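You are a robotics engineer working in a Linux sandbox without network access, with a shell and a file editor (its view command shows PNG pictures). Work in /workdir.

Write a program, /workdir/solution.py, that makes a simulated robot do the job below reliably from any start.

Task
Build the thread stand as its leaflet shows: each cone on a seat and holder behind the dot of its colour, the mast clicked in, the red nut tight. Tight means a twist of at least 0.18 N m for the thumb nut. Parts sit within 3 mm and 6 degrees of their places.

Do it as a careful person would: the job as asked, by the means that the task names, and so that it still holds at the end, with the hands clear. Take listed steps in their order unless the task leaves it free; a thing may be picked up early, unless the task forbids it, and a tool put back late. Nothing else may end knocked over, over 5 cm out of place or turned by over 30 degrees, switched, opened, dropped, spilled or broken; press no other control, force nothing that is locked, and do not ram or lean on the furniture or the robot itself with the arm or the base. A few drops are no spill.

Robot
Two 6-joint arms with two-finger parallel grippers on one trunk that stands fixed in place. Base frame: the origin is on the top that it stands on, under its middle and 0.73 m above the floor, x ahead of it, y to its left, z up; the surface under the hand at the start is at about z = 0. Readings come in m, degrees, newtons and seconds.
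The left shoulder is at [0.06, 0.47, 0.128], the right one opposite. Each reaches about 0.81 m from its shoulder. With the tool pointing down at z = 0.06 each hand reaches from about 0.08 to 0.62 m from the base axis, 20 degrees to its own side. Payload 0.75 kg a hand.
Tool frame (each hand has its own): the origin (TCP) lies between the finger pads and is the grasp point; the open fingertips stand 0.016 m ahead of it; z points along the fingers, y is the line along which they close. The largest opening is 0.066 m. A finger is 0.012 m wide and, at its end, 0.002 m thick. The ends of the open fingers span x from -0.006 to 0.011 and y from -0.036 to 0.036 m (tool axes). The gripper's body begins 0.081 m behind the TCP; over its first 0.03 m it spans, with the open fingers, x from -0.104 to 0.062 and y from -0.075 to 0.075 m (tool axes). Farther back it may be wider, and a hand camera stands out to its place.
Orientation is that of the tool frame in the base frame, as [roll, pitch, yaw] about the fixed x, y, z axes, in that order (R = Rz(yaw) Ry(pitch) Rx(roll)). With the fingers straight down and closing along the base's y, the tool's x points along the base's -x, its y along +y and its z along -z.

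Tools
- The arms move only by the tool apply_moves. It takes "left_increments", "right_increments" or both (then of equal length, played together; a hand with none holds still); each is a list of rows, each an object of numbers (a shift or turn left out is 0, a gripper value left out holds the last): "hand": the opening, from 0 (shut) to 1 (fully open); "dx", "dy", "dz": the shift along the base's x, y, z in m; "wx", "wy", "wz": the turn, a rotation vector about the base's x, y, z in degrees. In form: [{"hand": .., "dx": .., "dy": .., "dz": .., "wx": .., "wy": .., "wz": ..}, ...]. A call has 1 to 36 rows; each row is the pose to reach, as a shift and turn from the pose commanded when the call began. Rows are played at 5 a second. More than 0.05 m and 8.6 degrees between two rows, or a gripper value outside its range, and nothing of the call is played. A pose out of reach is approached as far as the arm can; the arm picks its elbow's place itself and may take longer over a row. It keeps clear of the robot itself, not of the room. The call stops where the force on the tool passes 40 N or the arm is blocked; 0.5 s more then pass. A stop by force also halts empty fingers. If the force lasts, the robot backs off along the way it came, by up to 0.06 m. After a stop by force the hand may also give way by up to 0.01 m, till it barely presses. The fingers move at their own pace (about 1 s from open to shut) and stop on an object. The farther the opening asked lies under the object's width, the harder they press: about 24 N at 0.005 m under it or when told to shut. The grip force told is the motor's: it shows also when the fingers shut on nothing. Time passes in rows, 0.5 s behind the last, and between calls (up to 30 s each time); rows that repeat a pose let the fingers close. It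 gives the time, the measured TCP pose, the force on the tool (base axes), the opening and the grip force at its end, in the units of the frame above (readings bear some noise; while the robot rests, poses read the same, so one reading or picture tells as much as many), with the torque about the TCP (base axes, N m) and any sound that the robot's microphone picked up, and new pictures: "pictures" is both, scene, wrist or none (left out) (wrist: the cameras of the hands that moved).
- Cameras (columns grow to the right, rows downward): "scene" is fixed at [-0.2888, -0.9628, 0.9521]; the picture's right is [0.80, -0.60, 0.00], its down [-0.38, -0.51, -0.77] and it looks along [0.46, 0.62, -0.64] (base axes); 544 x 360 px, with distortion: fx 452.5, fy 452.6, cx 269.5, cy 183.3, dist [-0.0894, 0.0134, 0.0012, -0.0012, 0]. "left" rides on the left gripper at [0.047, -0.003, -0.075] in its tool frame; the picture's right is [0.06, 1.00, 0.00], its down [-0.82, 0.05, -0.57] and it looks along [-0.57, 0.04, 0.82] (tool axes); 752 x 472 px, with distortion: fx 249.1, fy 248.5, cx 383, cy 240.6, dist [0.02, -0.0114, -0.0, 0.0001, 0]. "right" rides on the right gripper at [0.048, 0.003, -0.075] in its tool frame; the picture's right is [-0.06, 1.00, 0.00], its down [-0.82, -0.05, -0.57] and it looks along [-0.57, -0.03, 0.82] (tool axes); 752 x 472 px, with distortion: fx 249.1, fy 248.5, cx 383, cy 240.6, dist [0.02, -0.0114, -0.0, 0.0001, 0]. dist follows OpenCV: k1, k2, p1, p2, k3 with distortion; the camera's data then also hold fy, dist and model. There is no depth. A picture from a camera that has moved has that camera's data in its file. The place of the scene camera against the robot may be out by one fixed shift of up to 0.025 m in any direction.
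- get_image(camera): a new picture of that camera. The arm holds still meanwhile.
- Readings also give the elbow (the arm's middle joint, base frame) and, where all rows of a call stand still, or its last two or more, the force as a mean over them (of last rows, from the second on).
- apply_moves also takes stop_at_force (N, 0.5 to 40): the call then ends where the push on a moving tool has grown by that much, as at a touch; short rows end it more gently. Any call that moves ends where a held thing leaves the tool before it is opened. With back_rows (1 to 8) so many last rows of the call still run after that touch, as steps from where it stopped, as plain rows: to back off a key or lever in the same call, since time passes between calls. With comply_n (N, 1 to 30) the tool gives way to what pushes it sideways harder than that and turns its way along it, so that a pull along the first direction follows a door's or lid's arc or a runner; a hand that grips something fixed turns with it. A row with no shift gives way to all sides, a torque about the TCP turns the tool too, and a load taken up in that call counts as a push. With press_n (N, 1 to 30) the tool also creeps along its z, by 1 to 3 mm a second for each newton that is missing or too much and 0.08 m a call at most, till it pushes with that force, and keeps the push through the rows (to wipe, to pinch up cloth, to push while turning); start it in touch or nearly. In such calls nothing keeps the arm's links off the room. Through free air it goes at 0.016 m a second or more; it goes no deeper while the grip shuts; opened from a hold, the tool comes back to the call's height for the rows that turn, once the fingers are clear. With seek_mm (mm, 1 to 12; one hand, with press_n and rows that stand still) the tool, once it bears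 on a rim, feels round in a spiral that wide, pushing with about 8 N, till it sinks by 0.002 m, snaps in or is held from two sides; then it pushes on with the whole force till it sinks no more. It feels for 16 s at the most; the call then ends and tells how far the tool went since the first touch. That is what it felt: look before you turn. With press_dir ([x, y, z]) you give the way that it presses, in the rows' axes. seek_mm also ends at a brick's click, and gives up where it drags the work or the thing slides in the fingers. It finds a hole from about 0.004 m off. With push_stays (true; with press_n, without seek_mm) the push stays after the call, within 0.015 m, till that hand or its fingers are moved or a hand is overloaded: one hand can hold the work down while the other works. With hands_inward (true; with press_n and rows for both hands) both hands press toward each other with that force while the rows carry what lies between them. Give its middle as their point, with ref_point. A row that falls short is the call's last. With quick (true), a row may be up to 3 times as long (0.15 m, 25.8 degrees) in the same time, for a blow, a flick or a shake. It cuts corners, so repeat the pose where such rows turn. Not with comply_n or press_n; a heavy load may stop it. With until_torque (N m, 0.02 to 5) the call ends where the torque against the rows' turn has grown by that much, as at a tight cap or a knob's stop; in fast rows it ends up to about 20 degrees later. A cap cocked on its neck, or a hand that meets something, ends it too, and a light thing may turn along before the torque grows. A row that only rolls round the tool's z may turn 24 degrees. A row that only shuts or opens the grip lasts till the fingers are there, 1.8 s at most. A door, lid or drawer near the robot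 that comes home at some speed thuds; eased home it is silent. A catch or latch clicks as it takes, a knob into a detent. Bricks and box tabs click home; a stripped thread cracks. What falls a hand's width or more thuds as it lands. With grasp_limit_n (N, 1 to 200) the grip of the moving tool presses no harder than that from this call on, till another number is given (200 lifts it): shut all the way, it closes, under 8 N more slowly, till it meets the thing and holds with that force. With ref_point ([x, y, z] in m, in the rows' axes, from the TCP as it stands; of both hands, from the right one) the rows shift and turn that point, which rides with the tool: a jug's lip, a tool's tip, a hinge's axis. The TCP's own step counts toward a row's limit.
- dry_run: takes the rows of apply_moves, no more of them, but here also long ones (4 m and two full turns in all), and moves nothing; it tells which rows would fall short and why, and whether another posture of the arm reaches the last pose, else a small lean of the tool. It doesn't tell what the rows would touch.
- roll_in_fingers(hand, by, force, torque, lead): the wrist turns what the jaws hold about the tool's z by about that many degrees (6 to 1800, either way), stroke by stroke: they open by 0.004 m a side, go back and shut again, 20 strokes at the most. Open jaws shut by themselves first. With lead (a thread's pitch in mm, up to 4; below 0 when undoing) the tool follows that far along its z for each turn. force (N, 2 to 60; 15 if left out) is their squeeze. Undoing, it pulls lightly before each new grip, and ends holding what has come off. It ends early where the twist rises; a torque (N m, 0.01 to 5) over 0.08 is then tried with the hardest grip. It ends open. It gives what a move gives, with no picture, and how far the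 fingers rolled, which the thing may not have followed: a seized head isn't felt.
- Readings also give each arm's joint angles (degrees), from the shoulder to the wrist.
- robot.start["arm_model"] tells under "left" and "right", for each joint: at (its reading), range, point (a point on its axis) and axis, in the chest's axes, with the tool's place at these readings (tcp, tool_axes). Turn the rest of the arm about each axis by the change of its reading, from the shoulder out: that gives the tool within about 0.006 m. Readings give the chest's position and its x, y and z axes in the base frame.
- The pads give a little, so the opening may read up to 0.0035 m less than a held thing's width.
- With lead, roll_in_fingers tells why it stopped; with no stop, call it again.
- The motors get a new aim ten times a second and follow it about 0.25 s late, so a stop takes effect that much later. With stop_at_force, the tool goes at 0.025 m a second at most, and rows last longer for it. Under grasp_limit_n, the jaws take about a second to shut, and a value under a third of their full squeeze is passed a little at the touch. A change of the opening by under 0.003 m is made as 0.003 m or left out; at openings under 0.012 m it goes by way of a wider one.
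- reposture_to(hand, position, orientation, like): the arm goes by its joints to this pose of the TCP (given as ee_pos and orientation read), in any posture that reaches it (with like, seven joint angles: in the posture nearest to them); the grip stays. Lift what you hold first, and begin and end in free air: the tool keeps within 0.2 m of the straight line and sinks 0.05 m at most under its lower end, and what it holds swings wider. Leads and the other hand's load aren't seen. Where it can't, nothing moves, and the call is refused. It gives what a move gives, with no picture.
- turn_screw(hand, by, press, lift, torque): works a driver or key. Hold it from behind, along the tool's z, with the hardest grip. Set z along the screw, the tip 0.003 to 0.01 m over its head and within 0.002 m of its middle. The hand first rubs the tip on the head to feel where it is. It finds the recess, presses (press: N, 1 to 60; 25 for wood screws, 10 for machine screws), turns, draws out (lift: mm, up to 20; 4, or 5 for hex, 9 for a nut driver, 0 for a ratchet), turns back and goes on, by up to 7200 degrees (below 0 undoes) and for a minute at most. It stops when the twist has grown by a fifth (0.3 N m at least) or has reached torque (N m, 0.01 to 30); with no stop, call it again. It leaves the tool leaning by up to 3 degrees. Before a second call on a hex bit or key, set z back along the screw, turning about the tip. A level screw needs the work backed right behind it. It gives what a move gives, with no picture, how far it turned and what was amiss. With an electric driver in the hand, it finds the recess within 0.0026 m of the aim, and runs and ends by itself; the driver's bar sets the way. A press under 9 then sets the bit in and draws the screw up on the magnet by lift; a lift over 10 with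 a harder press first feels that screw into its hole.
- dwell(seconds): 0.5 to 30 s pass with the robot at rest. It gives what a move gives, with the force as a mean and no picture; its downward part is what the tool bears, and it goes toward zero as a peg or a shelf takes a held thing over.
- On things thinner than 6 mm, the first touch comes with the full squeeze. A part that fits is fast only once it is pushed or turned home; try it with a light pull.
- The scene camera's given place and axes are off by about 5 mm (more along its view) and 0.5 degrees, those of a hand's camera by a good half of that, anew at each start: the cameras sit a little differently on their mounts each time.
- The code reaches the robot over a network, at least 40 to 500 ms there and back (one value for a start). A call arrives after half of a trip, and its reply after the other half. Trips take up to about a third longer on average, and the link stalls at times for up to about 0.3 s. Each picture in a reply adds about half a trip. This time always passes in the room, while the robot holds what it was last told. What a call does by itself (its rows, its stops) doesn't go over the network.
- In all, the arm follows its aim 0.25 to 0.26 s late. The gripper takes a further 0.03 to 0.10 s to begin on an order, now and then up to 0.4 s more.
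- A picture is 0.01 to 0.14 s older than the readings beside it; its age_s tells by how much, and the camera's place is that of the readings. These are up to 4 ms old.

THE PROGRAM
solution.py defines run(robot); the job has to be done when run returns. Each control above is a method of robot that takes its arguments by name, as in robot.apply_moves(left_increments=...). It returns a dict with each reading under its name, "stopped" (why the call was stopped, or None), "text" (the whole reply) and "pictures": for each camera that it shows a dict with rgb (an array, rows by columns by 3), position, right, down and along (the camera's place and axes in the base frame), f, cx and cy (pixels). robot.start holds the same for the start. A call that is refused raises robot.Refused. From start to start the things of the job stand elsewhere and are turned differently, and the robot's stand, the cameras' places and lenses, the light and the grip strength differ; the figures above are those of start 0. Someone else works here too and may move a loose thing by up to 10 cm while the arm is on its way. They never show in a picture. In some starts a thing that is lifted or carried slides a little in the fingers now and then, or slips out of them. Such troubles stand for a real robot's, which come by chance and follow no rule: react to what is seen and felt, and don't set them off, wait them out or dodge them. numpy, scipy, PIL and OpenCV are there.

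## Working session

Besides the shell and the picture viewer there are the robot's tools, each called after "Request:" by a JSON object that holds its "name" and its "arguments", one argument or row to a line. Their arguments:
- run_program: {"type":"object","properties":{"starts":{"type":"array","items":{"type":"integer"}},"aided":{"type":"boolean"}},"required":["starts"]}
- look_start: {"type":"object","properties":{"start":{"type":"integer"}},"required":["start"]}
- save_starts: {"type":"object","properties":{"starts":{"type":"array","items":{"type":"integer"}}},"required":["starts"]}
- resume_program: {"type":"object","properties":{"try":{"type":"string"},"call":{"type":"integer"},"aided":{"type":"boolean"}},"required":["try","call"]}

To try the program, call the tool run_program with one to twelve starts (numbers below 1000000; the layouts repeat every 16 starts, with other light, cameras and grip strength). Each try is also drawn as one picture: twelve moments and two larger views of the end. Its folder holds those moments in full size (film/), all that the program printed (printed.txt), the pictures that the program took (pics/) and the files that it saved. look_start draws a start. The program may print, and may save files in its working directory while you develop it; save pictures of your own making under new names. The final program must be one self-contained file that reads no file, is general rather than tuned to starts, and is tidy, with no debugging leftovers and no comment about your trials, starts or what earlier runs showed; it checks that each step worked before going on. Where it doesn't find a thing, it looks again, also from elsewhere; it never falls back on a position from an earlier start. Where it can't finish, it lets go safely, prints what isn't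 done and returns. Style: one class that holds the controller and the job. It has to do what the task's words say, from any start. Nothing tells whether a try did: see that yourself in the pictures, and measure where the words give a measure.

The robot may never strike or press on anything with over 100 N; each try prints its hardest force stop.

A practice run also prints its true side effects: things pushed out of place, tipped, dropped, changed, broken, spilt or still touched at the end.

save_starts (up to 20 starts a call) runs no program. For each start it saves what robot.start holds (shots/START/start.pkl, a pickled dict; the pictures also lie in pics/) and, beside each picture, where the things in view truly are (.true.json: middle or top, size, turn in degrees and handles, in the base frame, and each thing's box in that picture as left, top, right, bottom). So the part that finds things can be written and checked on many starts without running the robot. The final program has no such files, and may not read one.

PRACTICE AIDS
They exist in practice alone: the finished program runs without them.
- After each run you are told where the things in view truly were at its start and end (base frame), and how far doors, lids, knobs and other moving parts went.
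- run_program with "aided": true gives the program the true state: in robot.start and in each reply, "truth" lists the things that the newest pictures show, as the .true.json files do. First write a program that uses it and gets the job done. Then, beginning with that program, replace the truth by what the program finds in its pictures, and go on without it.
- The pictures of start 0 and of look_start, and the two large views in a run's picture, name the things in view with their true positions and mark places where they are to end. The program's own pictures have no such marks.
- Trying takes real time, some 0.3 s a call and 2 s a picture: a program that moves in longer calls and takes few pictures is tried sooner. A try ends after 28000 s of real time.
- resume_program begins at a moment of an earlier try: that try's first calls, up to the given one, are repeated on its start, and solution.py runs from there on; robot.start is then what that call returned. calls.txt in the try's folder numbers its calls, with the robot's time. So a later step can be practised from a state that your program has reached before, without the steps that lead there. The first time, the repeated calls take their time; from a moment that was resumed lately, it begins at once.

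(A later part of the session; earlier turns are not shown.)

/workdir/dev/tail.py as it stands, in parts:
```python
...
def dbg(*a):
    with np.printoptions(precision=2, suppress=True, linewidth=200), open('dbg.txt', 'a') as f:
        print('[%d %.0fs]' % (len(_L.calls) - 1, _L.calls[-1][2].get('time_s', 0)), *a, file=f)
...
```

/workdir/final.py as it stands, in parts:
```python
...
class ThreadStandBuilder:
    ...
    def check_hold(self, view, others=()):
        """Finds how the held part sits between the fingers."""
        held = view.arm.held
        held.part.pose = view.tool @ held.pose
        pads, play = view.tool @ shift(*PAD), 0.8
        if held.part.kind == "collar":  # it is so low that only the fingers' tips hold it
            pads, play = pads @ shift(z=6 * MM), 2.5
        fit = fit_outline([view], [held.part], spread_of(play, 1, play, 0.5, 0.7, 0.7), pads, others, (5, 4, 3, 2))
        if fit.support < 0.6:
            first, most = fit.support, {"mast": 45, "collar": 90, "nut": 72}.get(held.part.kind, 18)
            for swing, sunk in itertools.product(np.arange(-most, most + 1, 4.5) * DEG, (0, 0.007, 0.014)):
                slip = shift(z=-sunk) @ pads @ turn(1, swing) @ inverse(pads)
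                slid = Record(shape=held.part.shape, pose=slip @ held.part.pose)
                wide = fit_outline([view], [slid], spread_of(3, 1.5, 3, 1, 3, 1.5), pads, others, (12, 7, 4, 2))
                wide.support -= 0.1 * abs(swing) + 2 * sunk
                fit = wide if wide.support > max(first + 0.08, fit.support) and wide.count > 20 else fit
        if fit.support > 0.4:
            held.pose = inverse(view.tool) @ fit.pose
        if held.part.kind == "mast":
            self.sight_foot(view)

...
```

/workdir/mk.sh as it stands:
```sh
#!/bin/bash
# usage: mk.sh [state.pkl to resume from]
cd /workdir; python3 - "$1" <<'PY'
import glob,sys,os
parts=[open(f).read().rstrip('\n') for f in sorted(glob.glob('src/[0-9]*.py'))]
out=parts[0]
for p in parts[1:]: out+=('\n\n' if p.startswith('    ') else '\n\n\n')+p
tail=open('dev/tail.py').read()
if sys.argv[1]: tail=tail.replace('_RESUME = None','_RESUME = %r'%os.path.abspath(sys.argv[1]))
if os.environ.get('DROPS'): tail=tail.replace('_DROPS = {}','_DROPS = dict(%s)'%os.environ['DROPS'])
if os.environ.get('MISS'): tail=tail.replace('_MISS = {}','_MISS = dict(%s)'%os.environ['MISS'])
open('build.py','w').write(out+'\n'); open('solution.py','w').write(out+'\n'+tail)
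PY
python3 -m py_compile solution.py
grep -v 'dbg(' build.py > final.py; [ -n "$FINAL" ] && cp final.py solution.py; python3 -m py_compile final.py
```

```bash
cd /workdir && python3 - <<'E'
import glob,collections
c=collections.defaultdict(list)
for d in sorted(glob.glob('runs/05[348]*')):
    cur=None
    for l in open(d+'/dbg.txt'):
        w=l.split()
        if len(w)>3 and w[2]=='PLAN': cur=w[3]
        if len(w)>3 and w[2]=='wide': c[cur].append((d[5:8]+'/'+d[-3:],w[3],w[4]))
for k,v in c.items(): print(k,len(v),v[:25])
E
```

```text
seat 12 [('053/242', '0.38', '0.82'), ('054/251', '0.54', '0.95'), ('054/252', '0.14', '0.72'), ('058/252', '0.37', '0.37'), ('058/252', '0.09', '0.34'), ('058/252', '0.09', '0.25'), ('058/252', '0.12', '0.32'), ('058/252', '0.16', '0.28'), ('058/252', '0.32', '0.32'), ('058/252', '0.27', '0.27'), ('058/252', '0.24', '0.34'), ('058/252', '0.24', '0.24')]
mast 3 [('053/244', '0.47', '0.87'), ('054/250', '0.42', '0.74'), ('054/254', '0.53', '0.69')]
cone 1 [('054/248', '0.52', '0.88')]
bar 1 [('054/248', '0.33', '0.91')]
collar 1 [('054/248', '0.58', '0.92')]
```

```bash
cd /workdir && python3 - <<'E'
p='src/70_handle.py'; s=open(p).read()
old='{"mast": 45, "collar": 90, "nut": 72}'
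assert s.count(old)==1
s=s.replace(old,'{"seat": 45, "mast": 45, "collar": 90, "nut": 72}')
open(p,'w').write(s)
E
unset DROPS MISS; ./mk.sh && grep -n '^_RESUME\|_DROPS = \|^_MISS' solution.py; awk 'length>120' final.py; cp -r src dev/src_059
```

```text
1775:_L = None; _ARMED = []; _DROPS = {}; _RNG = None
1802:_RESUME = None
1820:_MISS = {}
```

Request:
{"name": "run_program", "arguments": {
  "starts": [320,321,322,323,324,325,326,327]
}}

```text
start 320: the program ran to its end; ended at 826 s after 403 calls; force stops 0; side effects: none; picture: runs/059_start320/film.png
truly, at the start (base frame, m): cone seat middle [0.259, 0.037, 0.006], turned -109.0 degrees; cone holder middle [0.243, 0.148, 0.021], turned -91.0 degrees; overlock thread cone middle [0.319, -0.448, 0.054], turned -89.0 degrees; cone seat middle [0.32, 0.205, 0.006], turned -65.0 degrees; cone holder middle [0.091, 0.028, 0.021], turned -121.0 degrees; overlock thread cone middle [0.445, -0.495, 0.054], turned 131.0 degrees; cone seat middle [0.321, 0.12, 0.006], turned -88.0 degrees; cone holder middle [0.234, -0.128, 0.021], turned -77.0 degrees; overlock thread cone middle [0.298, -0.365, 0.054], turned -76.0 degrees; cone seat middle [0.451, 0.229, 0.006], turned -130.0 degrees; cone holder middle [0.166, -0.04, 0.021], turned -100.0 degrees; overlock thread cone middle [0.414, -0.408, 0.054], turned -101.0 degrees; thread guide bar middle [0.428, -0.148, 0.006], turned 84.0 degrees; brass collar middle [0.151, -0.152, 0.005], turned 99.0 degrees; square mast middle [0.113, -0.301, 0.111], turned -122.0 degrees; thumb nut middle [0.255, -0.219, 0.008], turned -46.0 degrees
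truly, at the end (base frame, m): cone seat middle [0.36, -0.264, 0.018], turned -109.0 degrees; cone holder middle [0.36, 0.004, 0.044], turned -87.0 degrees; overlock thread cone middle [0.36, 0.004, 0.077], turned -58.0 degrees; cone seat middle [0.36, -0.078, 0.018], turned -49.0 degrees; overlock thread cone middle [0.36, -0.077, 0.077], turned -168.0 degrees; cone seat middle [0.36, -0.181, 0.018], turned -46.0 degrees; cone holder middle [0.36, -0.264, 0.044], turned -106.0 degrees; overlock thread cone middle [0.361, -0.182, 0.077], turned -61.0 degrees; cone seat middle [0.36, 0.005, 0.018], turned 170.0 degrees; cone holder middle [0.36, -0.182, 0.044], turned -114.0 degrees; overlock thread cone middle [0.359, -0.264, 0.077], turned -85.0 degrees; thread guide bar middle [0.36, -0.13, 0.183], turned -90.0 degrees; brass collar middle [0.36, -0.13, 0.194], turned 115.0 degrees; square mast middle [0.36, -0.13, 0.113], turned -90.0 degrees; thumb nut middle [0.36, -0.13, 0.207], turned -83.0 degrees; press ram middle [0.355, 0.399, 0.054], turned -90.0 degrees
The thread stand is built.
real 859 cpu 39

start 321: the program ran to its end; ended at 889 s after 438 calls; force stops 0; side effects: none; picture: runs/059_start321/film.png
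truly, at the start (base frame, m): cone seat middle [0.295, 0.189, 0.006], turned -89.0 degrees; cone holder middle [0.144, 0.136, 0.021], turned -90.0 degrees; overlock thread cone middle [0.271, -0.42, 0.054], turned -107.0 degrees; cone seat middle [0.346, 0.277, 0.006], turned -93.0 degrees; cone holder middle [0.145, 0.071, 0.021], turned -90.0 degrees; overlock thread cone middle [0.399, -0.398, 0.054], turned -89.0 degrees; cone seat middle [0.426, 0.155, 0.006], turned -90.0 degrees; cone holder middle [0.254, 0.064, 0.021], turned -87.0 degrees; overlock thread cone middle [0.262, -0.284, 0.054], turned -76.0 degrees; cone seat middle [0.563, 0.199, 0.006], turned -127.0 degrees; cone holder middle [0.226, -0.052, 0.021], turned -102.0 degrees; overlock thread cone middle [0.344, -0.311, 0.054], turned -100.0 degrees; thread guide bar middle [0.322, -0.06, 0.006], turned -90.0 degrees; brass collar middle [0.116, -0.019, 0.005], turned -26.0 degrees; square mast middle [0.135, -0.192, 0.111], turned -109.0 degrees; thumb nut middle [0.258, -0.208, 0.008], turned -50.0 degrees
truly, at the end (base frame, m): cone seat middle [0.409, -0.132, 0.018], turned -74.0 degrees; cone holder middle [0.41, 0.055, 0.044], turned -59.0 degrees; overlock thread cone middle [0.411, 0.056, 0.077], turned -107.0 degrees; cone seat middle [0.41, 0.054, 0.018], turned -79.0 degrees; overlock thread cone middle [0.41, -0.027, 0.077], turned -45.0 degrees; cone seat middle [0.41, -0.214, 0.018], turned -135.0 degrees; overlock thread cone middle [0.41, -0.131, 0.077], turned -76.0 degrees; cone seat middle [0.41, -0.028, 0.018], turned -157.0 degrees; cone holder middle [0.41, -0.214, 0.044], turned -132.0 degrees; overlock thread cone middle [0.411, -0.215, 0.077], turned -85.0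 degrees; thread guide bar middle [0.41, -0.08, 0.183], turned -90.0 degrees; brass collar middle [0.41, -0.079, 0.194], turned -41.0 degrees; square mast middle [0.41, -0.08, 0.113], turned -90.0 degrees; thumb nut middle [0.41, -0.08, 0.207], turned -127.0 degrees; press ram middle [0.405, 0.449, 0.054], turned -90.0 degrees; tool stand middle [0.405, 0.425, 0.023], turned -90.0 degrees
The thread stand is built.
real 943 cpu 38

start 322: the program ran to its end; ended at 1014 s after 439 calls; force stops 0; side effects: none; picture: runs/059_start322/film.png
truly, at the start (base frame, m): cone seat middle [0.337, 0.098, 0.006], turned -85.0 degrees; cone holder middle [0.289, 0.21, 0.021], turned 75.0 degrees; overlock thread cone middle [0.316, -0.489, 0.054], turned -67.0 degrees; cone seat middle [0.361, 0.208, 0.006], turned -108.0 degrees; overlock thread cone middle [0.402, -0.483, 0.054], turned -88.0 degrees; cone seat middle [0.425, 0.092, 0.006], turned -95.0 degrees; cone holder middle [0.201, 0.024, 0.021], turned -94.0 degrees; overlock thread cone middle [0.306, -0.371, 0.054], turned -112.0 degrees; cone seat middle [0.578, 0.19, 0.006], turned -110.0 degrees; cone holder middle [0.217, -0.065, 0.021], turned -121.0 degrees; overlock thread cone middle [0.438, -0.394, 0.054], turned -100.0 degrees; thread guide bar middle [0.306, -0.103, 0.006], turned -90.0 degrees; brass collar middle [0.481, -0.069, 0.005], turned -151.0 degrees; square mast middle [0.149, -0.215, 0.111], turned -101.0 degrees; thumb nut middle [0.252, -0.149, 0.008], turned -84.0 degrees; pivot pin middle [0.405, 0.349, 0.03], turned -90.0 degrees
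truly, at the end (base frame, m): cone seat middle [0.41, -0.181, 0.018], turned -24.0 degrees; cone holder middle [0.41, 0.005, 0.044], turned 75.0 degrees; overlock thread cone middle [0.409, 0.005, 0.077], turned -23.0 degrees; cone seat middle [0.41, 0.004, 0.018], turned -122.0 degrees; overlock thread cone middle [0.41, -0.078, 0.077], turned -43.0 degrees; cone seat middle [0.41, -0.264, 0.018], turned 175.0 degrees; overlock thread cone middle [0.41, -0.182, 0.077], turned -97.0 degrees; cone seat middle [0.41, -0.078, 0.018], turned -109.0 degrees; cone holder middle [0.41, -0.264, 0.044], turned -152.0 degrees; overlock thread cone middle [0.41, -0.264, 0.077], turned -85.0 degrees; thread guide bar middle [0.41, -0.13, 0.183], turned -90.0 degrees; brass collar middle [0.41, -0.13, 0.194], turned 104.0 degrees; square mast middle [0.41, -0.13, 0.113], turned -180.0 degrees; thumb nut middle [0.41, -0.13, 0.207], turned -140.0 degrees; pivot pin middle [0.405, 0.349, 0.03], turned -90.0 degrees; press lever middle [0.325, 0.41, 0.015], turned -90.0 degrees
The thread stand is built.
real 941 cpu 42

start 323: the program ran to its end; ended at 823 s after 356 calls; force stops 0; side effects: none; picture: runs/059_start323/film.png
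truly, at the start (base frame, m): cone seat middle [0.329, -0.142, 0.006], turned -97.0 degrees; cone holder middle [0.265, -0.068, 0.021], turned -107.0 degrees; overlock thread cone middle [0.276, -0.716, 0.054], turned -92.0 degrees; cone seat middle [0.345, -0.026, 0.006], turned -80.0 degrees; cone holder middle [0.202, -0.179, 0.021], turned -84.0 degrees; overlock thread cone middle [0.546, -0.609, 0.054], turned -123.0 degrees; cone seat middle [0.425, -0.146, 0.006], turned -117.0 degrees; cone holder middle [0.292, -0.359, 0.021], turned -92.0 degrees; overlock thread cone middle [0.282, -0.576, 0.054], turned -88.0 degrees; cone seat middle [0.442, -0.058, 0.006], turned -92.0 degrees; cone holder middle [0.232, -0.25, 0.021], turned -179.0 degrees; overlock thread cone middle [0.416, -0.666, 0.054], turned -119.0 degrees; thread guide bar middle [0.104, -0.218, 0.006], turned -72.0 degrees; brass collar middle [0.287, -0.46, 0.005], turned -136.0 degrees; square mast middle [0.188, -0.591, 0.111], turned -69.0 degrees; thumb nut middle [0.238, -0.409, 0.008], turned -87.0 degrees
truly, at the end (base frame, m): cone seat middle [0.41, -0.432, 0.018], turned -67.0 degrees; overlock thread cone middle [0.409, -0.246, 0.077], turned -3.0 degrees; cone seat middle [0.411, -0.246, 0.018], turned -65.0 degrees; overlock thread cone middle [0.412, -0.327, 0.077], turned -79.0 degrees; cone seat middle [0.41, -0.514, 0.018], turned 155.0 degrees; overlock thread cone middle [0.41, -0.432, 0.077], turned -59.0 degrees; cone seat middle [0.41, -0.327, 0.018], turned -48.0 degrees; overlock thread cone middle [0.41, -0.513, 0.077], turned -75.0 degrees; thread guide bar middle [0.41, -0.38, 0.183], turned -90.0 degrees; brass collar middle [0.41, -0.38, 0.194], turned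 -121.0 degrees; square mast middle [0.41, -0.38, 0.113], turned 0.0 degrees; thumb nut middle [0.41, -0.38, 0.207], turned -108.0 degrees; palm knob middle [0.26, 0.205, 0.013], turned -90.0 degrees; mast block middle [0.188, -0.591, 0.02], turned -68.0 degrees; press lever middle [0.325, 0.16, 0.015], turned -90.0 degrees; press ram middle [0.405, 0.149, 0.054], turned -90.0 degrees
Starting the step anew: the seat is not where it was.
The thread stand is built.
real 815 cpu 25

start 324: the program ran to its end; ended at 998 s after 448 calls; force stops 0; side effects: none; picture: runs/059_start324/film.png
truly, at the start (base frame, m): cone seat middle [0.322, 0.152, 0.006], turned -74.0 degrees; cone holder middle [0.105, 0.052, 0.021], turned -62.0 degrees; overlock thread cone middle [0.353, -0.45, 0.054], turned -61.0 degrees; cone seat middle [0.33, 0.25, 0.006], turned -71.0 degrees; cone holder middle [0.165, 0.107, 0.021], turned -101.0 degrees; overlock thread cone middle [0.466, -0.463, 0.054], turned -66.0 degrees; cone seat middle [0.412, 0.155, 0.006], turned -89.0 degrees; cone holder middle [0.189, 0.048, 0.021], turned -99.0 degrees; overlock thread cone middle [0.25, -0.338, 0.054], turned -56.0 degrees; cone seat middle [0.58, 0.214, 0.006], turned -116.0 degrees; cone holder middle [0.287, -0.039, 0.021], turned -121.0 degrees; overlock thread cone middle [0.42, -0.351, 0.054], turned -109.0 degrees; thread guide bar middle [0.164, -0.103, 0.006], turned -3.0 degrees; brass collar middle [0.161, -0.034, 0.005], turned -34.0 degrees; square mast middle [0.16, -0.218, 0.111], turned -96.0 degrees; thumb nut middle [0.296, -0.22, 0.008], turned -96.0 degrees
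truly, at the end (base frame, m): cone seat middle [0.41, -0.214, 0.018], turned -60.0 degrees; overlock thread cone middle [0.411, 0.054, 0.077], turned 14.0 degrees; cone seat middle [0.41, 0.055, 0.018], turned -87.0 degrees; cone holder middle [0.41, 0.055, 0.044], turned -71.0 degrees; overlock thread cone middle [0.408, -0.028, 0.077], turned -24.0 degrees; cone seat middle [0.41, -0.132, 0.018], turned -133.0 degrees; overlock thread cone middle [0.408, -0.132, 0.077], turned -42.0 degrees; cone seat middle [0.411, -0.028, 0.018], turned 180.0 degrees; cone holder middle [0.41, -0.214, 0.044], turned -152.0 degrees; overlock thread cone middle [0.409, -0.215, 0.077], turned -95.0 degrees; thread guide bar middle [0.41, -0.08, 0.183], turned 90.0 degrees; brass collar middle [0.41, -0.079, 0.194], turned -34.0 degrees; square mast middle [0.41, -0.08, 0.113], turned -90.0 degrees; thumb nut middle [0.41, -0.08, 0.207], turned -123.0 degrees; press ram middle [0.405, 0.449, 0.054], turned -90.0 degrees; pivot pin middle [0.405, 0.399, 0.03], turned -90.0 degrees
Starting the step anew: the seat is not where it was.
The thread stand is built.
real 964 cpu 37

start 325: the program ran to its end; ended at 836 s after 429 calls; force stops 0; side effects: none; picture: runs/059_start325/film.png
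truly, at the start (base frame, m): cone seat middle [0.306, 0.051, 0.006], turned -105.0 degrees; cone holder middle [0.116, 0.01, 0.021], turned -76.0 degrees; overlock thread cone middle [0.292, -0.531, 0.054], turned -95.0 degrees; cone seat middle [0.386, 0.162, 0.006], turned -109.0 degrees; cone holder middle [0.219, 0.037, 0.021], turned -120.0 degrees; overlock thread cone middle [0.525, -0.508, 0.054], turned 167.0 degrees; cone seat middle [0.387, 0.063, 0.006], turned -96.0 degrees; cone holder middle [0.192, -0.055, 0.021], turned -116.0 degrees; overlock thread cone middle [0.295, -0.383, 0.054], turned -113.0 degrees; cone seat middle [0.49, 0.121, 0.006], turned -116.0 degrees; cone holder middle [0.23, -0.126, 0.021], turned -75.0 degrees; overlock thread cone middle [0.38, -0.457, 0.054], turned -88.0 degrees; thread guide bar middle [0.306, -0.149, 0.006], turned -92.0 degrees; square mast middle [0.154, -0.343, 0.111], turned -109.0 degrees; thumb nut middle [0.193, -0.254, 0.008], turned -77.0 degrees; pivot pin middle [0.405, 0.299, 0.03], turned -90.0 degrees
truly, at the end (base frame, m): cone seat middle [0.41, -0.314, 0.018], turned -105.0 degrees; overlock thread cone middle [0.41, -0.045, 0.077], turned -36.0 degrees; cone seat middle [0.41, -0.046, 0.018], turned -109.0 degrees; overlock thread cone middle [0.411, -0.128, 0.077], turned -148.0 degrees; cone seat middle [0.41, -0.232, 0.018], turned -127.0 degrees; overlock thread cone middle [0.411, -0.231, 0.077], turned -98.0 degrees; cone seat middle [0.411, -0.128, 0.018], turned -122.0 degrees; cone holder middle [0.41, -0.314, 0.044], turned -105.0 degrees; overlock thread cone middle [0.409, -0.315, 0.077], turned -74.0 degrees; thread guide bar middle [0.41, -0.18, 0.183], turned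 -90.0 degrees; brass collar middle [0.41, -0.18, 0.194], turned -121.0 degrees; square mast middle [0.41, -0.18, 0.113], turned 180.0 degrees; thumb nut middle [0.41, -0.18, 0.207], turned -108.0 degrees; press lever middle [0.325, 0.36, 0.015], turned -90.0 degrees; mast block middle [0.154, -0.344, 0.02], turned -109.0 degrees
The thread stand is built.
real 858 cpu 35

start 326: the program ran to its end; ended at 1002 s after 431 calls; force stops 0; side effects: none; picture: runs/059_start326/film.png
truly, at the start (base frame, m): cone seat middle [0.31, 0.196, 0.006], turned -86.0 degrees; cone holder middle [0.182, 0.211, 0.021], turned -57.0 degrees; overlock thread cone middle [0.354, -0.448, 0.054], turned -112.0 degrees; cone seat middle [0.365, 0.281, 0.006], turned -107.0 degrees; cone holder middle [0.155, 0.085, 0.021], turned -64.0 degrees; overlock thread cone middle [0.493, -0.457, 0.054], turned -59.0 degrees; cone seat middle [0.387, 0.152, 0.006], turned -84.0 degrees; cone holder middle [0.238, 0.062, 0.021], turned -96.0 degrees; overlock thread cone middle [0.299, -0.355, 0.054], turned -104.0 degrees; cone seat middle [0.584, 0.235, 0.006], turned -103.0 degrees; cone holder middle [0.185, -0.036, 0.021], turned -101.0 degrees; overlock thread cone middle [0.422, -0.336, 0.054], turned -123.0 degrees; thread guide bar middle [0.298, -0.041, 0.006], turned -87.0 degrees; brass collar middle [0.109, -0.069, 0.005], turned -43.0 degrees; square mast middle [0.158, -0.256, 0.111], turned -72.0 degrees; thumb nut middle [0.264, -0.265, 0.008], turned -92.0 degrees
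truly, at the end (base frame, m): cone seat middle [0.41, -0.132, 0.018], turned -115.0 degrees; cone holder middle [0.411, 0.054, 0.044], turned -12.0 degrees; overlock thread cone middle [0.41, 0.054, 0.077], turned -82.0 degrees; cone seat middle [0.41, 0.054, 0.018], turned -123.0 degrees; overlock thread cone middle [0.411, -0.027, 0.077], turned -15.0 degrees; cone seat middle [0.41, -0.213, 0.018], turned -143.0 degrees; overlock thread cone middle [0.409, -0.131, 0.077], turned -89.0 degrees; cone seat middle [0.41, -0.028, 0.018], turned -161.0 degrees; overlock thread cone middle [0.411, -0.214, 0.077], turned -93.0 degrees; thread guide bar middle [0.41, -0.08, 0.183], turned -90.0 degrees; square mast middle [0.41, -0.08, 0.113], turned -90.0 degrees; thumb nut middle [0.41, -0.08, 0.207], turned -126.0 degrees; press ram middle [0.405, 0.449, 0.054], turned -90.0 degrees; pivot pin middle [0.405, 0.399, 0.03], turned -90.0 degrees; palm knob middle [0.26, 0.505, 0.013], turned -90.0 degrees; press lever middle [0.325, 0.46, 0.015], turned -90.0 degrees
Starting the step anew: the seat is not where it was.
The thread stand is built.
real 1005 cpu 42

start 327: the program ran to its end; ended at 1018 s after 412 calls; force stops 0; side effects: none; picture: runs/059_start327/film.png
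truly, at the start (base frame, m): cone seat middle [0.315, 0.05, 0.006], turned -89.0 degrees; cone holder middle [0.138, -0.018, 0.021], turned -89.0 degrees; overlock thread cone middle [0.396, -0.537, 0.054], turned -80.0 degrees; cone seat middle [0.37, 0.159, 0.006], turned -53.0 degrees; cone holder middle [0.202, 0.041, 0.021], turned -89.0 degrees; overlock thread cone middle [0.541, -0.533, 0.054], turned -116.0 degrees; cone seat middle [0.466, 0.035, 0.006], turned -102.0 degrees; cone holder middle [0.226, -0.017, 0.021], turned -124.0 degrees; overlock thread cone middle [0.341, -0.393, 0.054], turned -102.0 degrees; cone seat middle [0.56, 0.124, 0.006], turned -80.0 degrees; cone holder middle [0.182, -0.128, 0.021], turned -111.0 degrees; overlock thread cone middle [0.445, -0.42, 0.054], turned -74.0 degrees; thread guide bar middle [0.303, -0.144, 0.006], turned -92.0 degrees; brass collar middle [0.482, -0.356, 0.005], turned -71.0 degrees; square mast middle [0.257, -0.408, 0.111], turned -76.0 degrees; thumb nut middle [0.225, -0.185, 0.008], turned -13.0 degrees
truly, at the end (base frame, m): cone seat middle [0.41, -0.231, 0.018], turned -75.0 degrees; cone holder middle [0.411, -0.127, 0.044], turned -104.0 degrees; overlock thread cone middle [0.41, -0.045, 0.077], turned -5.0 degrees; cone seat middle [0.411, -0.046, 0.018], turned -85.0 degrees; cone holder middle [0.41, -0.045, 0.044], turned -119.0 degrees; overlock thread cone middle [0.411, -0.128, 0.077], turned -70.0 degrees; cone seat middle [0.411, -0.314, 0.018], turned 167.0 degrees; cone holder middle [0.411, -0.231, 0.044], turned -139.0 degrees; overlock thread cone middle [0.41, -0.231, 0.077], turned -87.0 degrees; cone seat middle [0.41, -0.128, 0.018], turned -137.0 degrees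; overlock thread cone middle [0.409, -0.315, 0.077], turned -44.0 degrees; thread guide bar middle [0.41, -0.18, 0.183], turned -90.0 degrees; brass collar middle [0.41, -0.179, 0.194], turned -56.0 degrees; square mast middle [0.41, -0.18, 0.113], turned -90.0 degrees; thumb nut middle [0.41, -0.18, 0.207], turned -50.0 degrees; mast block middle [0.256, -0.408, 0.02], turned -76.0 degrees
Starting the step anew: the seat is not where it was.
The thread stand is built.
real 994 cpu 52
```

```bash
cd /workdir && python3 dev/summ.py 059
```

```text
059_start320 seL10 seL20 seL>t <74 hand 0.92 [0 0 3 0 1 0]> se se10 hoL10 <134 placed 0.69 [0 0 3 0 0 0]> ho-12 ho ho ba>t nr nr co10 co co co ma <280 again 0.4 [ -1.58 0.48 -10.6 ]> ba co10 nu <396 the torque grew by the amount asked; the c> TIGHT True 

059_start321 seL seL20 seL10>t se seL10>t se hoL10 ho10 ho10 ho ba-12>t co30 np np co10 co co ma10 <press 4.3> ba20 co20 nu20 <431 the torque grew by the amount asked; the c> TIGHT True 

059_start322 seL10 seL20>t se se20 nr nr nr nr seL10>t se hoL10 ho ho ho co-12>t <220 hand 0.93 [-2  1  3  0  0  0]> co20 co10 co co ma <press 4.3> ba10 co10 nu <418 the torque grew by the amount asked; the c> <432 the torque grew by the amount asked; the c> TIGHT True 

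059_start323 se se10 se se <74 again 0.91 [-38.21 41.86 0.17]> <74 SB the seat is not where it was> se ho ho ho ho co co co-12 co ma nr ba co10 nu-12 <348 the torque grew by the amount asked; the c> TIGHT True 

059_start324 seL seL20 <48 again 0.24 [63.12 48.85 0.51]> <48 SB the seat is not where it was> <50 again 1.0 [67.27 47.75 0.93]> seL20 seL>t se seL>t se10 hoL10 ho10 ho ho co30 np co10 co co ma10 <press 4.3> ba10 co10 nu10 <428 the torque grew by the amount asked; the c> <441 the torque grew by the amount asked; the c> TIGHT True 

059_start325 seL20 <30 again 0.82 [-3.66 -1.88 -0.45]> seL10>t se10 nr seL20>t se nr nr se20 ho10 <154 placed 0.72 [0 0 3 0 0 0]> ho ho ho co10 co co co ma <289 again 0.56 [ -2.13 -3.87 -10.44]> ba20 <327 blocked 10> co10 nu <422 the torque grew by the amount asked; the c> TIGHT True 

059_start326 seL seL20 <48 again 0.95 [ 9.52 52.07 0.24]> <48 SB the seat is not where it was> seL20 seL10>t nr nr se nr nr seL10>t nr nr se nr nr hoL ho10 ho10 ho co30 np np co10 co co ma10 <press 4.3> ba10 co10 nu10 <423 the torque grew by the amount asked; the c> TIGHT True 

059_start327 seL20 seL20>t se10 <66 again 1.0 [ 7.23 93.01 -1.9 ]> <66 SB the seat is not where it was> se30>t nr nr nr nr se se10 se20 nr nr <128 hand 1.0 [-2  1 -3  0 -1  0]> nr nr ho10 <155 placed 0.71 [0 0 3 0 0 0]> ho ho ho co10 co co-12 co ma ba10 co30 nu <401 the torque grew by the amount asked; the c> TIGHT True 
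```

View /workdir/runs/059_start326/film.png

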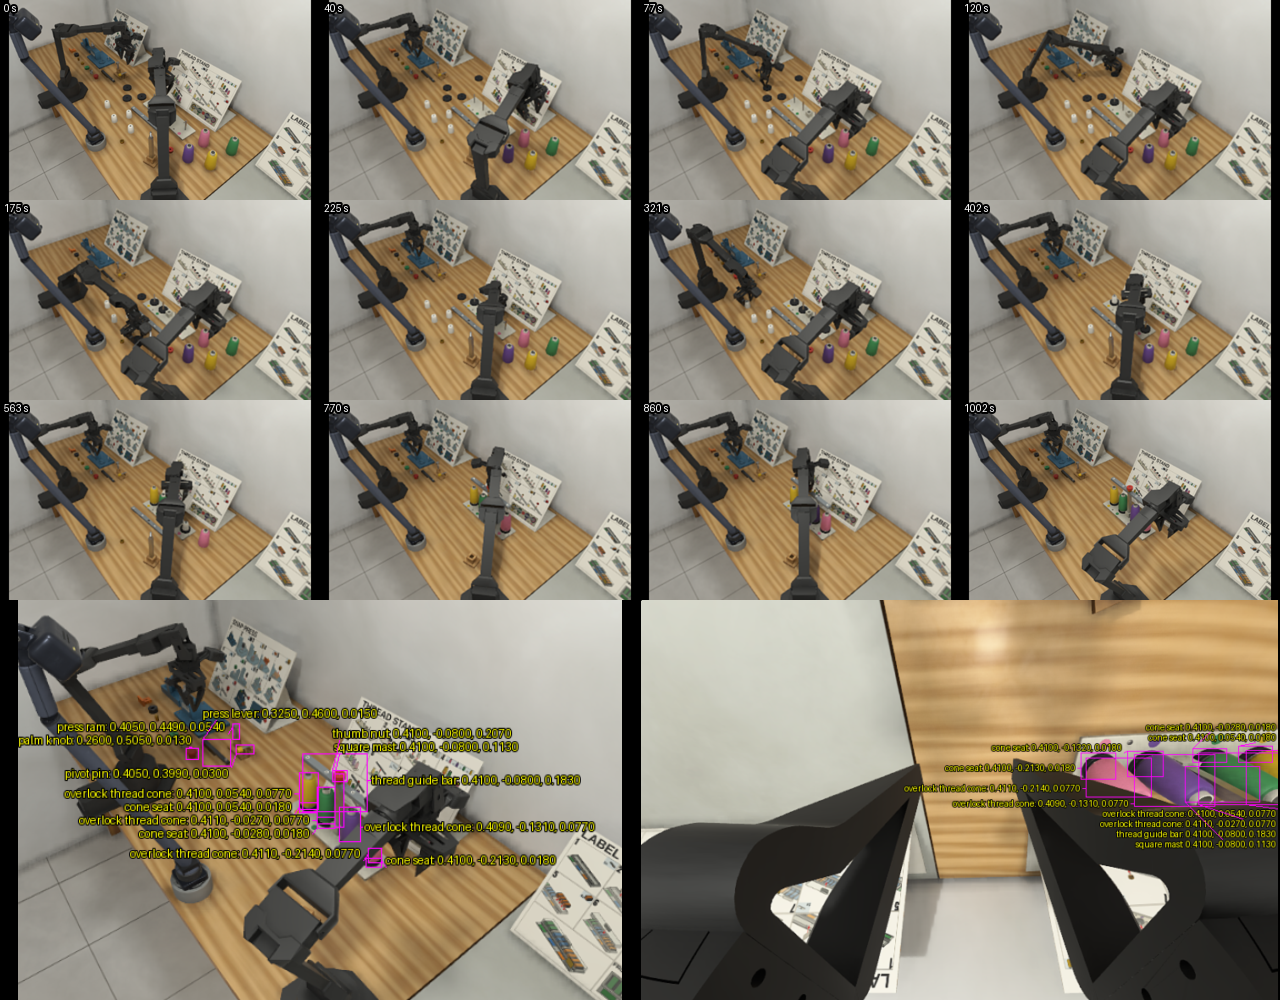

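```bash
cd /workdir && FINAL=1 ./mk.sh && cmp final.py solution.py && awk 'length>120' solution.py; grep -n 'dbg\|pickle\|open(' solution.py; wc -l solution.py; python3 -m pyflakes solution.py 2>&1 | head; cp solution.py dev/solution_060.py
```

```text
1729 solution.py
python3.13: No module named pyflakes
```

Request:
{"name": "run_program", "arguments": {
  "starts": [328,329,330,331,332,333,334,335]
}}

```text
start 328: the program ran to its end; ended at 838 s after 386 calls; force stops 0; side effects: none; picture: runs/060_start328/film.png
truly, at the start (base frame, m): cone seat middle [0.337, 0.0, 0.006], turned -74.0 degrees; cone holder middle [0.301, 0.117, 0.021], turned -58.0 degrees; overlock thread cone middle [0.329, -0.57, 0.054], turned -69.0 degrees; cone seat middle [0.376, 0.099, 0.006], turned -115.0 degrees; cone holder middle [0.228, -0.026, 0.021], turned -126.0 degrees; overlock thread cone middle [0.438, -0.572, 0.054], turned -57.0 degrees; cone seat middle [0.469, 0.018, 0.006], turned -112.0 degrees; cone holder middle [0.162, -0.142, 0.021], turned -53.0 degrees; overlock thread cone middle [0.343, -0.482, 0.054], turned -107.0 degrees; cone seat middle [0.482, 0.148, 0.006], turned 147.0 degrees; cone holder middle [0.304, -0.162, 0.021], turned -122.0 degrees; overlock thread cone middle [0.469, -0.486, 0.054], turned -98.0 degrees; thread guide bar middle [0.099, -0.262, 0.006], turned 93.0 degrees; brass collar middle [0.483, -0.414, 0.005], turned 57.0 degrees; square mast middle [0.22, -0.461, 0.111], turned -59.0 degrees; thumb nut middle [0.291, -0.313, 0.008], turned 168.0 degrees
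truly, at the end (base frame, m): cone seat middle [0.41, -0.364, 0.018], turned -104.0 degrees; overlock thread cone middle [0.41, -0.096, 0.077], turned -24.0 degrees; cone seat middle [0.41, -0.178, 0.018], turned -100.0 degrees; cone holder middle [0.41, -0.177, 0.044], turned -112.0 degrees; overlock thread cone middle [0.411, -0.178, 0.077], turned -12.0 degrees; cone seat middle [0.41, -0.282, 0.018], turned -96.0 degrees; cone holder middle [0.411, -0.282, 0.044], turned -74.0 degrees; overlock thread cone middle [0.411, -0.282, 0.077], turned -78.0 degrees; cone seat middle [0.41, -0.095, 0.018], turned 11.0 degrees; cone holder middle [0.41, -0.364, 0.044], turned -154.0 degrees; overlock thread cone middle [0.409, -0.363, 0.077], turned -68.0 degrees; thread guide bar middle [0.41, -0.23, 0.183], turned 90.0 degrees; brass collar middle [0.41, -0.231, 0.194], turned -161.0 degrees; square mast middle [0.41, -0.23, 0.113], turned -90.0 degrees; thumb nut middle [0.41, -0.23, 0.207], turned 129.0 degrees; mast block middle [0.221, -0.461, 0.02], turned -58.0 degrees
The thread stand is built.

start 329: the program ran to its end; ended at 1011 s after 427 calls; force stops 0; side effects: none; picture: runs/060_start329/film.png
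truly, at the start (base frame, m): cone seat middle [0.321, 0.101, 0.006], turned -95.0 degrees; cone holder middle [0.203, 0.124, 0.021], turned -85.0 degrees; overlock thread cone middle [0.399, -0.495, 0.054], turned -91.0 degrees; cone seat middle [0.396, 0.234, 0.006], turned -93.0 degrees; cone holder middle [0.174, -0.037, 0.021], turned -122.0 degrees; overlock thread cone middle [0.604, -0.392, 0.054], turned -104.0 degrees; cone seat middle [0.415, 0.091, 0.006], turned -87.0 degrees; cone holder middle [0.212, 0.036, 0.021], turned -106.0 degrees; overlock thread cone middle [0.366, -0.393, 0.054], turned -68.0 degrees; cone seat middle [0.516, 0.207, 0.006], turned 90.0 degrees; cone holder middle [0.21, -0.126, 0.021], turned -85.0 degrees; overlock thread cone middle [0.472, -0.412, 0.054], turned -98.0 degrees; thread guide bar middle [0.308, -0.132, 0.006], turned -90.0 degrees; brass collar middle [0.154, -0.165, 0.005], turned 144.0 degrees; square mast middle [0.241, -0.374, 0.111], turned -97.0 degrees; thumb nut middle [0.227, -0.187, 0.008], turned -83.0 degrees
truly, at the end (base frame, m): cone seat middle [0.41, -0.181, 0.018], turned -110.0 degrees; cone holder middle [0.41, 0.004, 0.044], turned -69.0 degrees; overlock thread cone middle [0.409, 0.003, 0.077], turned -46.0 degrees; cone seat middle [0.41, 0.005, 0.018], turned -152.0 degrees; overlock thread cone middle [0.41, -0.076, 0.077], turned -58.0 degrees; cone seat middle [0.41, -0.264, 0.018], turned -115.0 degrees; overlock thread cone middle [0.411, -0.182, 0.077], turned -38.0 degrees; cone seat middle [0.41, -0.077, 0.018], turned 75.0 degrees; cone holder middle [0.41, -0.263, 0.044], turned -116.0 degrees; overlock thread cone middle [0.411, -0.264, 0.077], turned -68.0 degrees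; thread guide bar middle [0.41, -0.13, 0.183], turned -90.0 degrees; square mast middle [0.41, -0.13, 0.113], turned -90.0 degrees; thumb nut middle [0.41, -0.13, 0.207], turned -89.0 degrees; mast block middle [0.241, -0.374, 0.02], turned -97.0 degrees; press ram middle [0.405, 0.399, 0.054], turned -90.0 degrees; palm knob middle [0.26, 0.455, 0.013], turned -90.0 degrees
The thread stand is built.

start 330: the program ran to its end; ended at 878 s after 434 calls; force stops 0; side effects: none; picture: runs/060_start330/film.png
truly, at the start (base frame, m): cone seat middle [0.355, 0.149, 0.006], turned -91.0 degrees; cone holder middle [0.168, 0.082, 0.021], turned -122.0 degrees; overlock thread cone middle [0.361, -0.432, 0.054], turned -82.0 degrees; cone seat middle [0.314, 0.223, 0.006], turned -92.0 degrees; cone holder middle [0.265, 0.14, 0.021], turned -94.0 degrees; overlock thread cone middle [0.526, -0.439, 0.054], turned -128.0 degrees; cone seat middle [0.44, 0.159, 0.006], turned -95.0 degrees; cone holder middle [0.175, -0.01, 0.021], turned -100.0 degrees; overlock thread cone middle [0.368, -0.348, 0.054], turned -80.0 degrees; cone seat middle [0.469, 0.259, 0.006], turned -84.0 degrees; cone holder middle [0.243, -0.081, 0.021], turned -111.0 degrees; overlock thread cone middle [0.447, -0.321, 0.054], turned -88.0 degrees; thread guide bar middle [0.299, -0.045, 0.006], turned -88.0 degrees; brass collar middle [0.076, -0.139, 0.005], turned -39.0 degrees; square mast middle [0.268, -0.333, 0.111], turned -73.0 degrees; thumb nut middle [0.295, -0.251, 0.008], turned 117.0 degrees
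truly, at the end (base frame, m): cone seat middle [0.41, -0.214, 0.018], turned -150.0 degrees; overlock thread cone middle [0.409, 0.054, 0.077], turned -66.0 degrees; cone seat middle [0.41, -0.027, 0.018], turned -76.0 degrees; cone holder middle [0.41, 0.054, 0.044], turned -78.0 degrees; overlock thread cone middle [0.41, -0.027, 0.077], turned -82.0 degrees; cone seat middle [0.41, -0.132, 0.018], turned -125.0 degrees; overlock thread cone middle [0.41, -0.132, 0.077], turned -50.0 degrees; cone seat middle [0.41, 0.054, 0.018], turned -113.0 degrees; cone holder middle [0.41, -0.214, 0.044], turned -140.0 degrees; overlock thread cone middle [0.409, -0.214, 0.077], turned -72.0 degrees; thread guide bar middle [0.41, -0.08, 0.183], turned -91.0 degrees; brass collar middle [0.41, -0.081, 0.194], turned -69.0 degrees; square mast middle [0.41, -0.08, 0.113], turned -1.0 degrees; thumb nut middle [0.41, -0.08, 0.207], turned 77.0 degrees; mast block middle [0.267, -0.333, 0.02], turned -73.0 degrees; press ram middle [0.405, 0.449, 0.054], turned -90.0 degrees
The thread stand is built.

start 331: the program ran to its end; ended at 851 s after 410 calls; force stops 0; side effects: none; picture: runs/060_start331/film.png
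truly, at the start (base frame, m): cone seat middle [0.264, 0.096, 0.006], turned -113.0 degrees; cone holder middle [0.291, 0.185, 0.021], turned -107.0 degrees; overlock thread cone middle [0.278, -0.44, 0.054], turned -61.0 degrees; cone seat middle [0.272, 0.28, 0.006], turned -70.0 degrees; cone holder middle [0.157, 0.164, 0.021], turned -75.0 degrees; overlock thread cone middle [0.494, -0.437, 0.054], turned -69.0 degrees; cone seat middle [0.375, 0.162, 0.006], turned -103.0 degrees; cone holder middle [0.243, -0.027, 0.021], turned -84.0 degrees; overlock thread cone middle [0.296, -0.352, 0.054], turned 168.0 degrees; cone seat middle [0.449, 0.259, 0.006], turned -2.0 degrees; cone holder middle [0.188, 0.034, 0.021], turned -84.0 degrees; overlock thread cone middle [0.384, -0.346, 0.054], turned -94.0 degrees; thread guide bar middle [0.123, -0.048, 0.006], turned -97.0 degrees; brass collar middle [0.196, -0.426, 0.005], turned -103.0 degrees; square mast middle [0.192, -0.313, 0.111], turned -67.0 degrees; thumb nut middle [0.191, -0.123, 0.008], turned -95.0 degrees
truly, at the end (base frame, m): cone seat middle [0.36, -0.214, 0.018], turned -114.0 degrees; cone holder middle [0.36, 0.054, 0.044], turned -105.0 degrees; overlock thread cone middle [0.359, 0.054, 0.077], turned -7.0 degrees; cone seat middle [0.36, 0.055, 0.018], turned -85.0 degrees; cone holder middle [0.36, -0.028, 0.044], turned -60.0 degrees; overlock thread cone middle [0.359, -0.027, 0.077], turned -10.0 degrees; cone seat middle [0.361, -0.132, 0.018], turned 18.0 degrees; cone holder middle [0.36, -0.214, 0.044], turned -113.0 degrees; overlock thread cone middle [0.361, -0.13, 0.077], turned -164.0 degrees; cone seat middle [0.359, -0.028, 0.018], turned -48.0 degrees; overlock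 thread cone middle [0.359, -0.214, 0.077], turned -64.0 degrees; thread guide bar middle [0.36, -0.08, 0.183], turned -90.0 degrees; brass collar middle [0.36, -0.08, 0.194], turned 68.0 degrees; square mast middle [0.36, -0.08, 0.113], turned -90.0 degrees; thumb nut middle [0.36, -0.08, 0.207], turned -105.0 degrees; pivot pin middle [0.355, 0.399, 0.03], turned -90.0 degrees
Starting the step anew: the seat is not where it was.
Starting the step anew: the cone slipped out of the fingers.
The thread stand is built.

start 332: the program ran to its end; ended at 1000 s after 426 calls; force stops 0; side effects: none; picture: runs/060_start332/film.png
truly, at the start (base frame, m): cone seat middle [0.335, 0.091, 0.006], turned -82.0 degrees; cone holder middle [0.173, 0.131, 0.021], turned 112.0 degrees; overlock thread cone middle [0.343, -0.494, 0.054], turned -94.0 degrees; cone seat middle [0.363, 0.204, 0.006], turned -87.0 degrees; cone holder middle [0.302, -0.004, 0.021], turned -121.0 degrees; overlock thread cone middle [0.573, -0.433, 0.054], turned -93.0 degrees; cone seat middle [0.411, 0.098, 0.006], turned -85.0 degrees; cone holder middle [0.288, -0.084, 0.021], turned -89.0 degrees; overlock thread cone middle [0.376, -0.361, 0.054], turned -88.0 degrees; cone seat middle [0.464, 0.226, 0.006], turned 26.0 degrees; cone holder middle [0.242, -0.02, 0.021], turned -89.0 degrees; overlock thread cone middle [0.471, -0.396, 0.054], turned -96.0 degrees; thread guide bar middle [0.148, -0.088, 0.006], turned 73.0 degrees; brass collar middle [0.481, -0.193, 0.005], turned 79.0 degrees; square mast middle [0.245, -0.326, 0.111], turned -114.0 degrees; thumb nut middle [0.303, -0.187, 0.008], turned 7.0 degrees
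truly, at the end (base frame, m): cone seat middle [0.41, -0.264, 0.018], turned 158.0 degrees; cone holder middle [0.41, 0.004, 0.044], turned 142.0 degrees; overlock thread cone middle [0.411, 0.003, 0.077], turned -34.0 degrees; cone seat middle [0.41, -0.078, 0.018], turned -42.0 degrees; cone holder middle [0.41, -0.077, 0.044], turned -91.0 degrees; overlock thread cone middle [0.41, -0.078, 0.077], turned -64.0 degrees; cone seat middle [0.411, -0.181, 0.018], turned 4.0 degrees; cone holder middle [0.41, -0.264, 0.044], turned -103.0 degrees; overlock thread cone middle [0.411, -0.182, 0.077], turned -73.0 degrees; cone seat middle [0.41, 0.004, 0.018], turned 25.0 degrees; overlock thread cone middle [0.41, -0.264, 0.077], turned -81.0 degrees; thread guide bar middle [0.41, -0.13, 0.183], turned 90.0 degrees; brass collar middle [0.41, -0.13, 0.194], turned 4.0 degrees; square mast middle [0.41, -0.13, 0.113], turned -91.0 degrees; thumb nut middle [0.41, -0.13, 0.207], turned -120.0 degrees; press ram middle [0.405, 0.399, 0.054], turned -90.0 degrees
The thread stand is built.

start 333: the program ran to its end; ended at 872 s after 452 calls; force stops 0; side effects: none; picture: runs/060_start333/film.png
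truly, at the start (base frame, m): cone seat middle [0.268, 0.106, 0.006], turned -71.0 degrees; cone holder middle [0.108, 0.095, 0.021], turned -75.0 degrees; overlock thread cone middle [0.201, -0.328, 0.054], turned -77.0 degrees; cone seat middle [0.245, 0.222, 0.006], turned -75.0 degrees; cone holder middle [0.114, 0.027, 0.021], turned -127.0 degrees; overlock thread cone middle [0.428, -0.5, 0.054], turned 149.0 degrees; cone seat middle [0.389, 0.106, 0.006], turned -72.0 degrees; cone holder middle [0.186, 0.022, 0.021], turned -87.0 degrees; overlock thread cone middle [0.292, -0.354, 0.054], turned -125.0 degrees; cone seat middle [0.377, 0.21, 0.006], turned -162.0 degrees; cone holder middle [0.187, -0.056, 0.021], turned -87.0 degrees; overlock thread cone middle [0.394, -0.348, 0.054], turned -69.0 degrees; thread guide bar middle [0.254, -0.123, 0.006], turned -98.0 degrees; brass collar middle [0.443, 0.026, 0.005], turned 138.0 degrees; square mast middle [0.079, -0.248, 0.111], turned -66.0 degrees; thumb nut middle [0.179, -0.13, 0.008], turned -73.0 degrees
truly, at the end (base frame, m): cone seat middle [0.36, -0.264, 0.018], turned -114.0 degrees; overlock thread cone middle [0.359, 0.004, 0.077], turned -61.0 degrees; cone seat middle [0.361, 0.004, 0.018], turned -84.0 degrees; cone holder middle [0.361, -0.078, 0.044], turned -111.0 degrees; overlock thread cone middle [0.361, -0.078, 0.077], turned -166.0 degrees; cone seat middle [0.36, -0.182, 0.018], turned 3.0 degrees; overlock thread cone middle [0.361, -0.181, 0.077], turned -95.0 degrees; cone seat middle [0.36, -0.078, 0.018], turned 155.0 degrees; overlock thread cone middle [0.36, -0.264, 0.077], turned -54.0 degrees; thread guide bar middle [0.36, -0.13, 0.183], turned -90.0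 degrees; brass collar middle [0.36, -0.13, 0.194], turned 156.0 degrees; square mast middle [0.36, -0.13, 0.113], turned -90.0 degrees; thumb nut middle [0.36, -0.13, 0.207], turned -125.0 degrees; press ram middle [0.355, 0.399, 0.054], turned -90.0 degrees; pivot pin middle [0.355, 0.349, 0.03], turned -90.0 degrees; press lever middle [0.275, 0.41, 0.015], turned -90.0 degrees
Starting the step anew: the seat is not where it was.
The thread stand is built.

start 334: the program ran to its end; ended at 861 s after 434 calls; force stops 0; side effects: none; picture: runs/060_start334/film.png
truly, at the start (base frame, m): cone seat middle [0.254, 0.147, 0.006], turned -88.0 degrees; cone holder middle [0.161, 0.175, 0.021], turned -115.0 degrees; overlock thread cone middle [0.294, -0.485, 0.054], turned -70.0 degrees; cone seat middle [0.306, 0.23, 0.006], turned -94.0 degrees; cone holder middle [0.085, 0.013, 0.021], turned -116.0 degrees; overlock thread cone middle [0.424, -0.494, 0.054], turned -86.0 degrees; cone seat middle [0.332, 0.113, 0.006], turned -74.0 degrees; cone holder middle [0.201, 0.05, 0.021], turned -80.0 degrees; overlock thread cone middle [0.307, -0.394, 0.054], turned -89.0 degrees; cone seat middle [0.505, 0.147, 0.006], turned -73.0 degrees; cone holder middle [0.208, -0.089, 0.021], turned -87.0 degrees; overlock thread cone middle [0.385, -0.403, 0.054], turned -85.0 degrees; thread guide bar middle [0.267, -0.144, 0.006], turned -90.0 degrees; brass collar middle [0.416, -0.103, 0.005], turned -19.0 degrees; square mast middle [0.175, -0.352, 0.111], turned -62.0 degrees; thumb nut middle [0.118, -0.145, 0.008], turned -118.0 degrees
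truly, at the end (base frame, m): cone seat middle [0.361, -0.078, 0.018], turned -125.0 degrees; cone holder middle [0.36, 0.004, 0.044], turned -86.0 degrees; overlock thread cone middle [0.36, 0.005, 0.077], turned -26.0 degrees; cone seat middle [0.36, 0.004, 0.018], turned -93.0 degrees; overlock thread cone middle [0.359, -0.078, 0.077], turned -28.0 degrees; cone seat middle [0.359, -0.264, 0.018], turned -44.0 degrees; overlock thread cone middle [0.359, -0.181, 0.077], turned -66.0 degrees; cone seat middle [0.361, -0.182, 0.018], turned -88.0 degrees; cone holder middle [0.36, -0.264, 0.044], turned -116.0 degrees; overlock thread cone middle [0.36, -0.265, 0.077], turned -51.0 degrees; thread guide bar middle [0.36, -0.13, 0.183], turned 90.0 degrees; brass collar middle [0.36, -0.13, 0.194], turned -90.0 degrees; square mast middle [0.36, -0.13, 0.113], turned 0.0 degrees; thumb nut middle [0.36, -0.13, 0.207], turned 172.0 degrees; press ram middle [0.355, 0.399, 0.054], turned -90.0 degrees; mast block middle [0.175, -0.352, 0.02], turned -62.0 degrees
Starting the step anew: the cone slipped out of the fingers.
The thread stand is built.

start 335: the program ran to its end; ended at 795 s after 417 calls; force stops 0; side effects: none; picture: runs/060_start335/film.png
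truly, at the start (base frame, m): cone seat middle [0.328, 0.052, 0.006], turned -95.0 degrees; cone holder middle [0.172, 0.09, 0.021], turned -59.0 degrees; overlock thread cone middle [0.351, -0.541, 0.054], turned -105.0 degrees; cone seat middle [0.34, 0.135, 0.006], turned -87.0 degrees; cone holder middle [0.312, -0.108, 0.021], turned -104.0 degrees; overlock thread cone middle [0.582, -0.504, 0.054], turned -80.0 degrees; cone seat middle [0.497, 0.052, 0.006], turned -73.0 degrees; cone holder middle [0.22, -0.02, 0.021], turned -87.0 degrees; overlock thread cone middle [0.329, -0.429, 0.054], turned -100.0 degrees; cone seat middle [0.472, 0.132, 0.006], turned -89.0 degrees; cone holder middle [0.214, -0.106, 0.021], turned -89.0 degrees; overlock thread cone middle [0.436, -0.448, 0.054], turned -73.0 degrees; thread guide bar middle [0.125, -0.131, 0.006], turned 100.0 degrees; brass collar middle [0.209, -0.439, 0.005], turned -26.0 degrees; square mast middle [0.237, -0.34, 0.111], turned -112.0 degrees; thumb nut middle [0.295, -0.212, 0.008], turned -95.0 degrees
truly, at the end (base frame, m): cone seat middle [0.41, -0.314, 0.018], turned -124.0 degrees; cone holder middle [0.41, -0.046, 0.044], turned -88.0 degrees; overlock thread cone middle [0.409, -0.046, 0.077], turned -45.0 degrees; cone seat middle [0.41, -0.045, 0.018], turned -71.0 degrees; cone holder middle [0.41, -0.314, 0.044], turned -118.0 degrees; overlock thread cone middle [0.411, -0.127, 0.077], turned 130.0 degrees; cone seat middle [0.41, -0.231, 0.018], turned -28.0 degrees; cone holder middle [0.41, -0.127, 0.044], turned -72.0 degrees; overlock thread cone middle [0.411, -0.23, 0.077], turned -84.0 degrees; cone seat middle [0.41, -0.128, 0.018], turned -44.0 degrees; cone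 holder middle [0.41, -0.232, 0.044], turned -89.0 degrees; overlock thread cone middle [0.409, -0.315, 0.077], turned -42.0 degrees; thread guide bar middle [0.41, -0.18, 0.183], turned 90.0 degrees; brass collar middle [0.41, -0.18, 0.194], turned 63.0 degrees; square mast middle [0.41, -0.18, 0.113], turned 180.0 degrees; thumb nut middle [0.41, -0.18, 0.207], turned -146.0 degrees
The thread stand is built.
```

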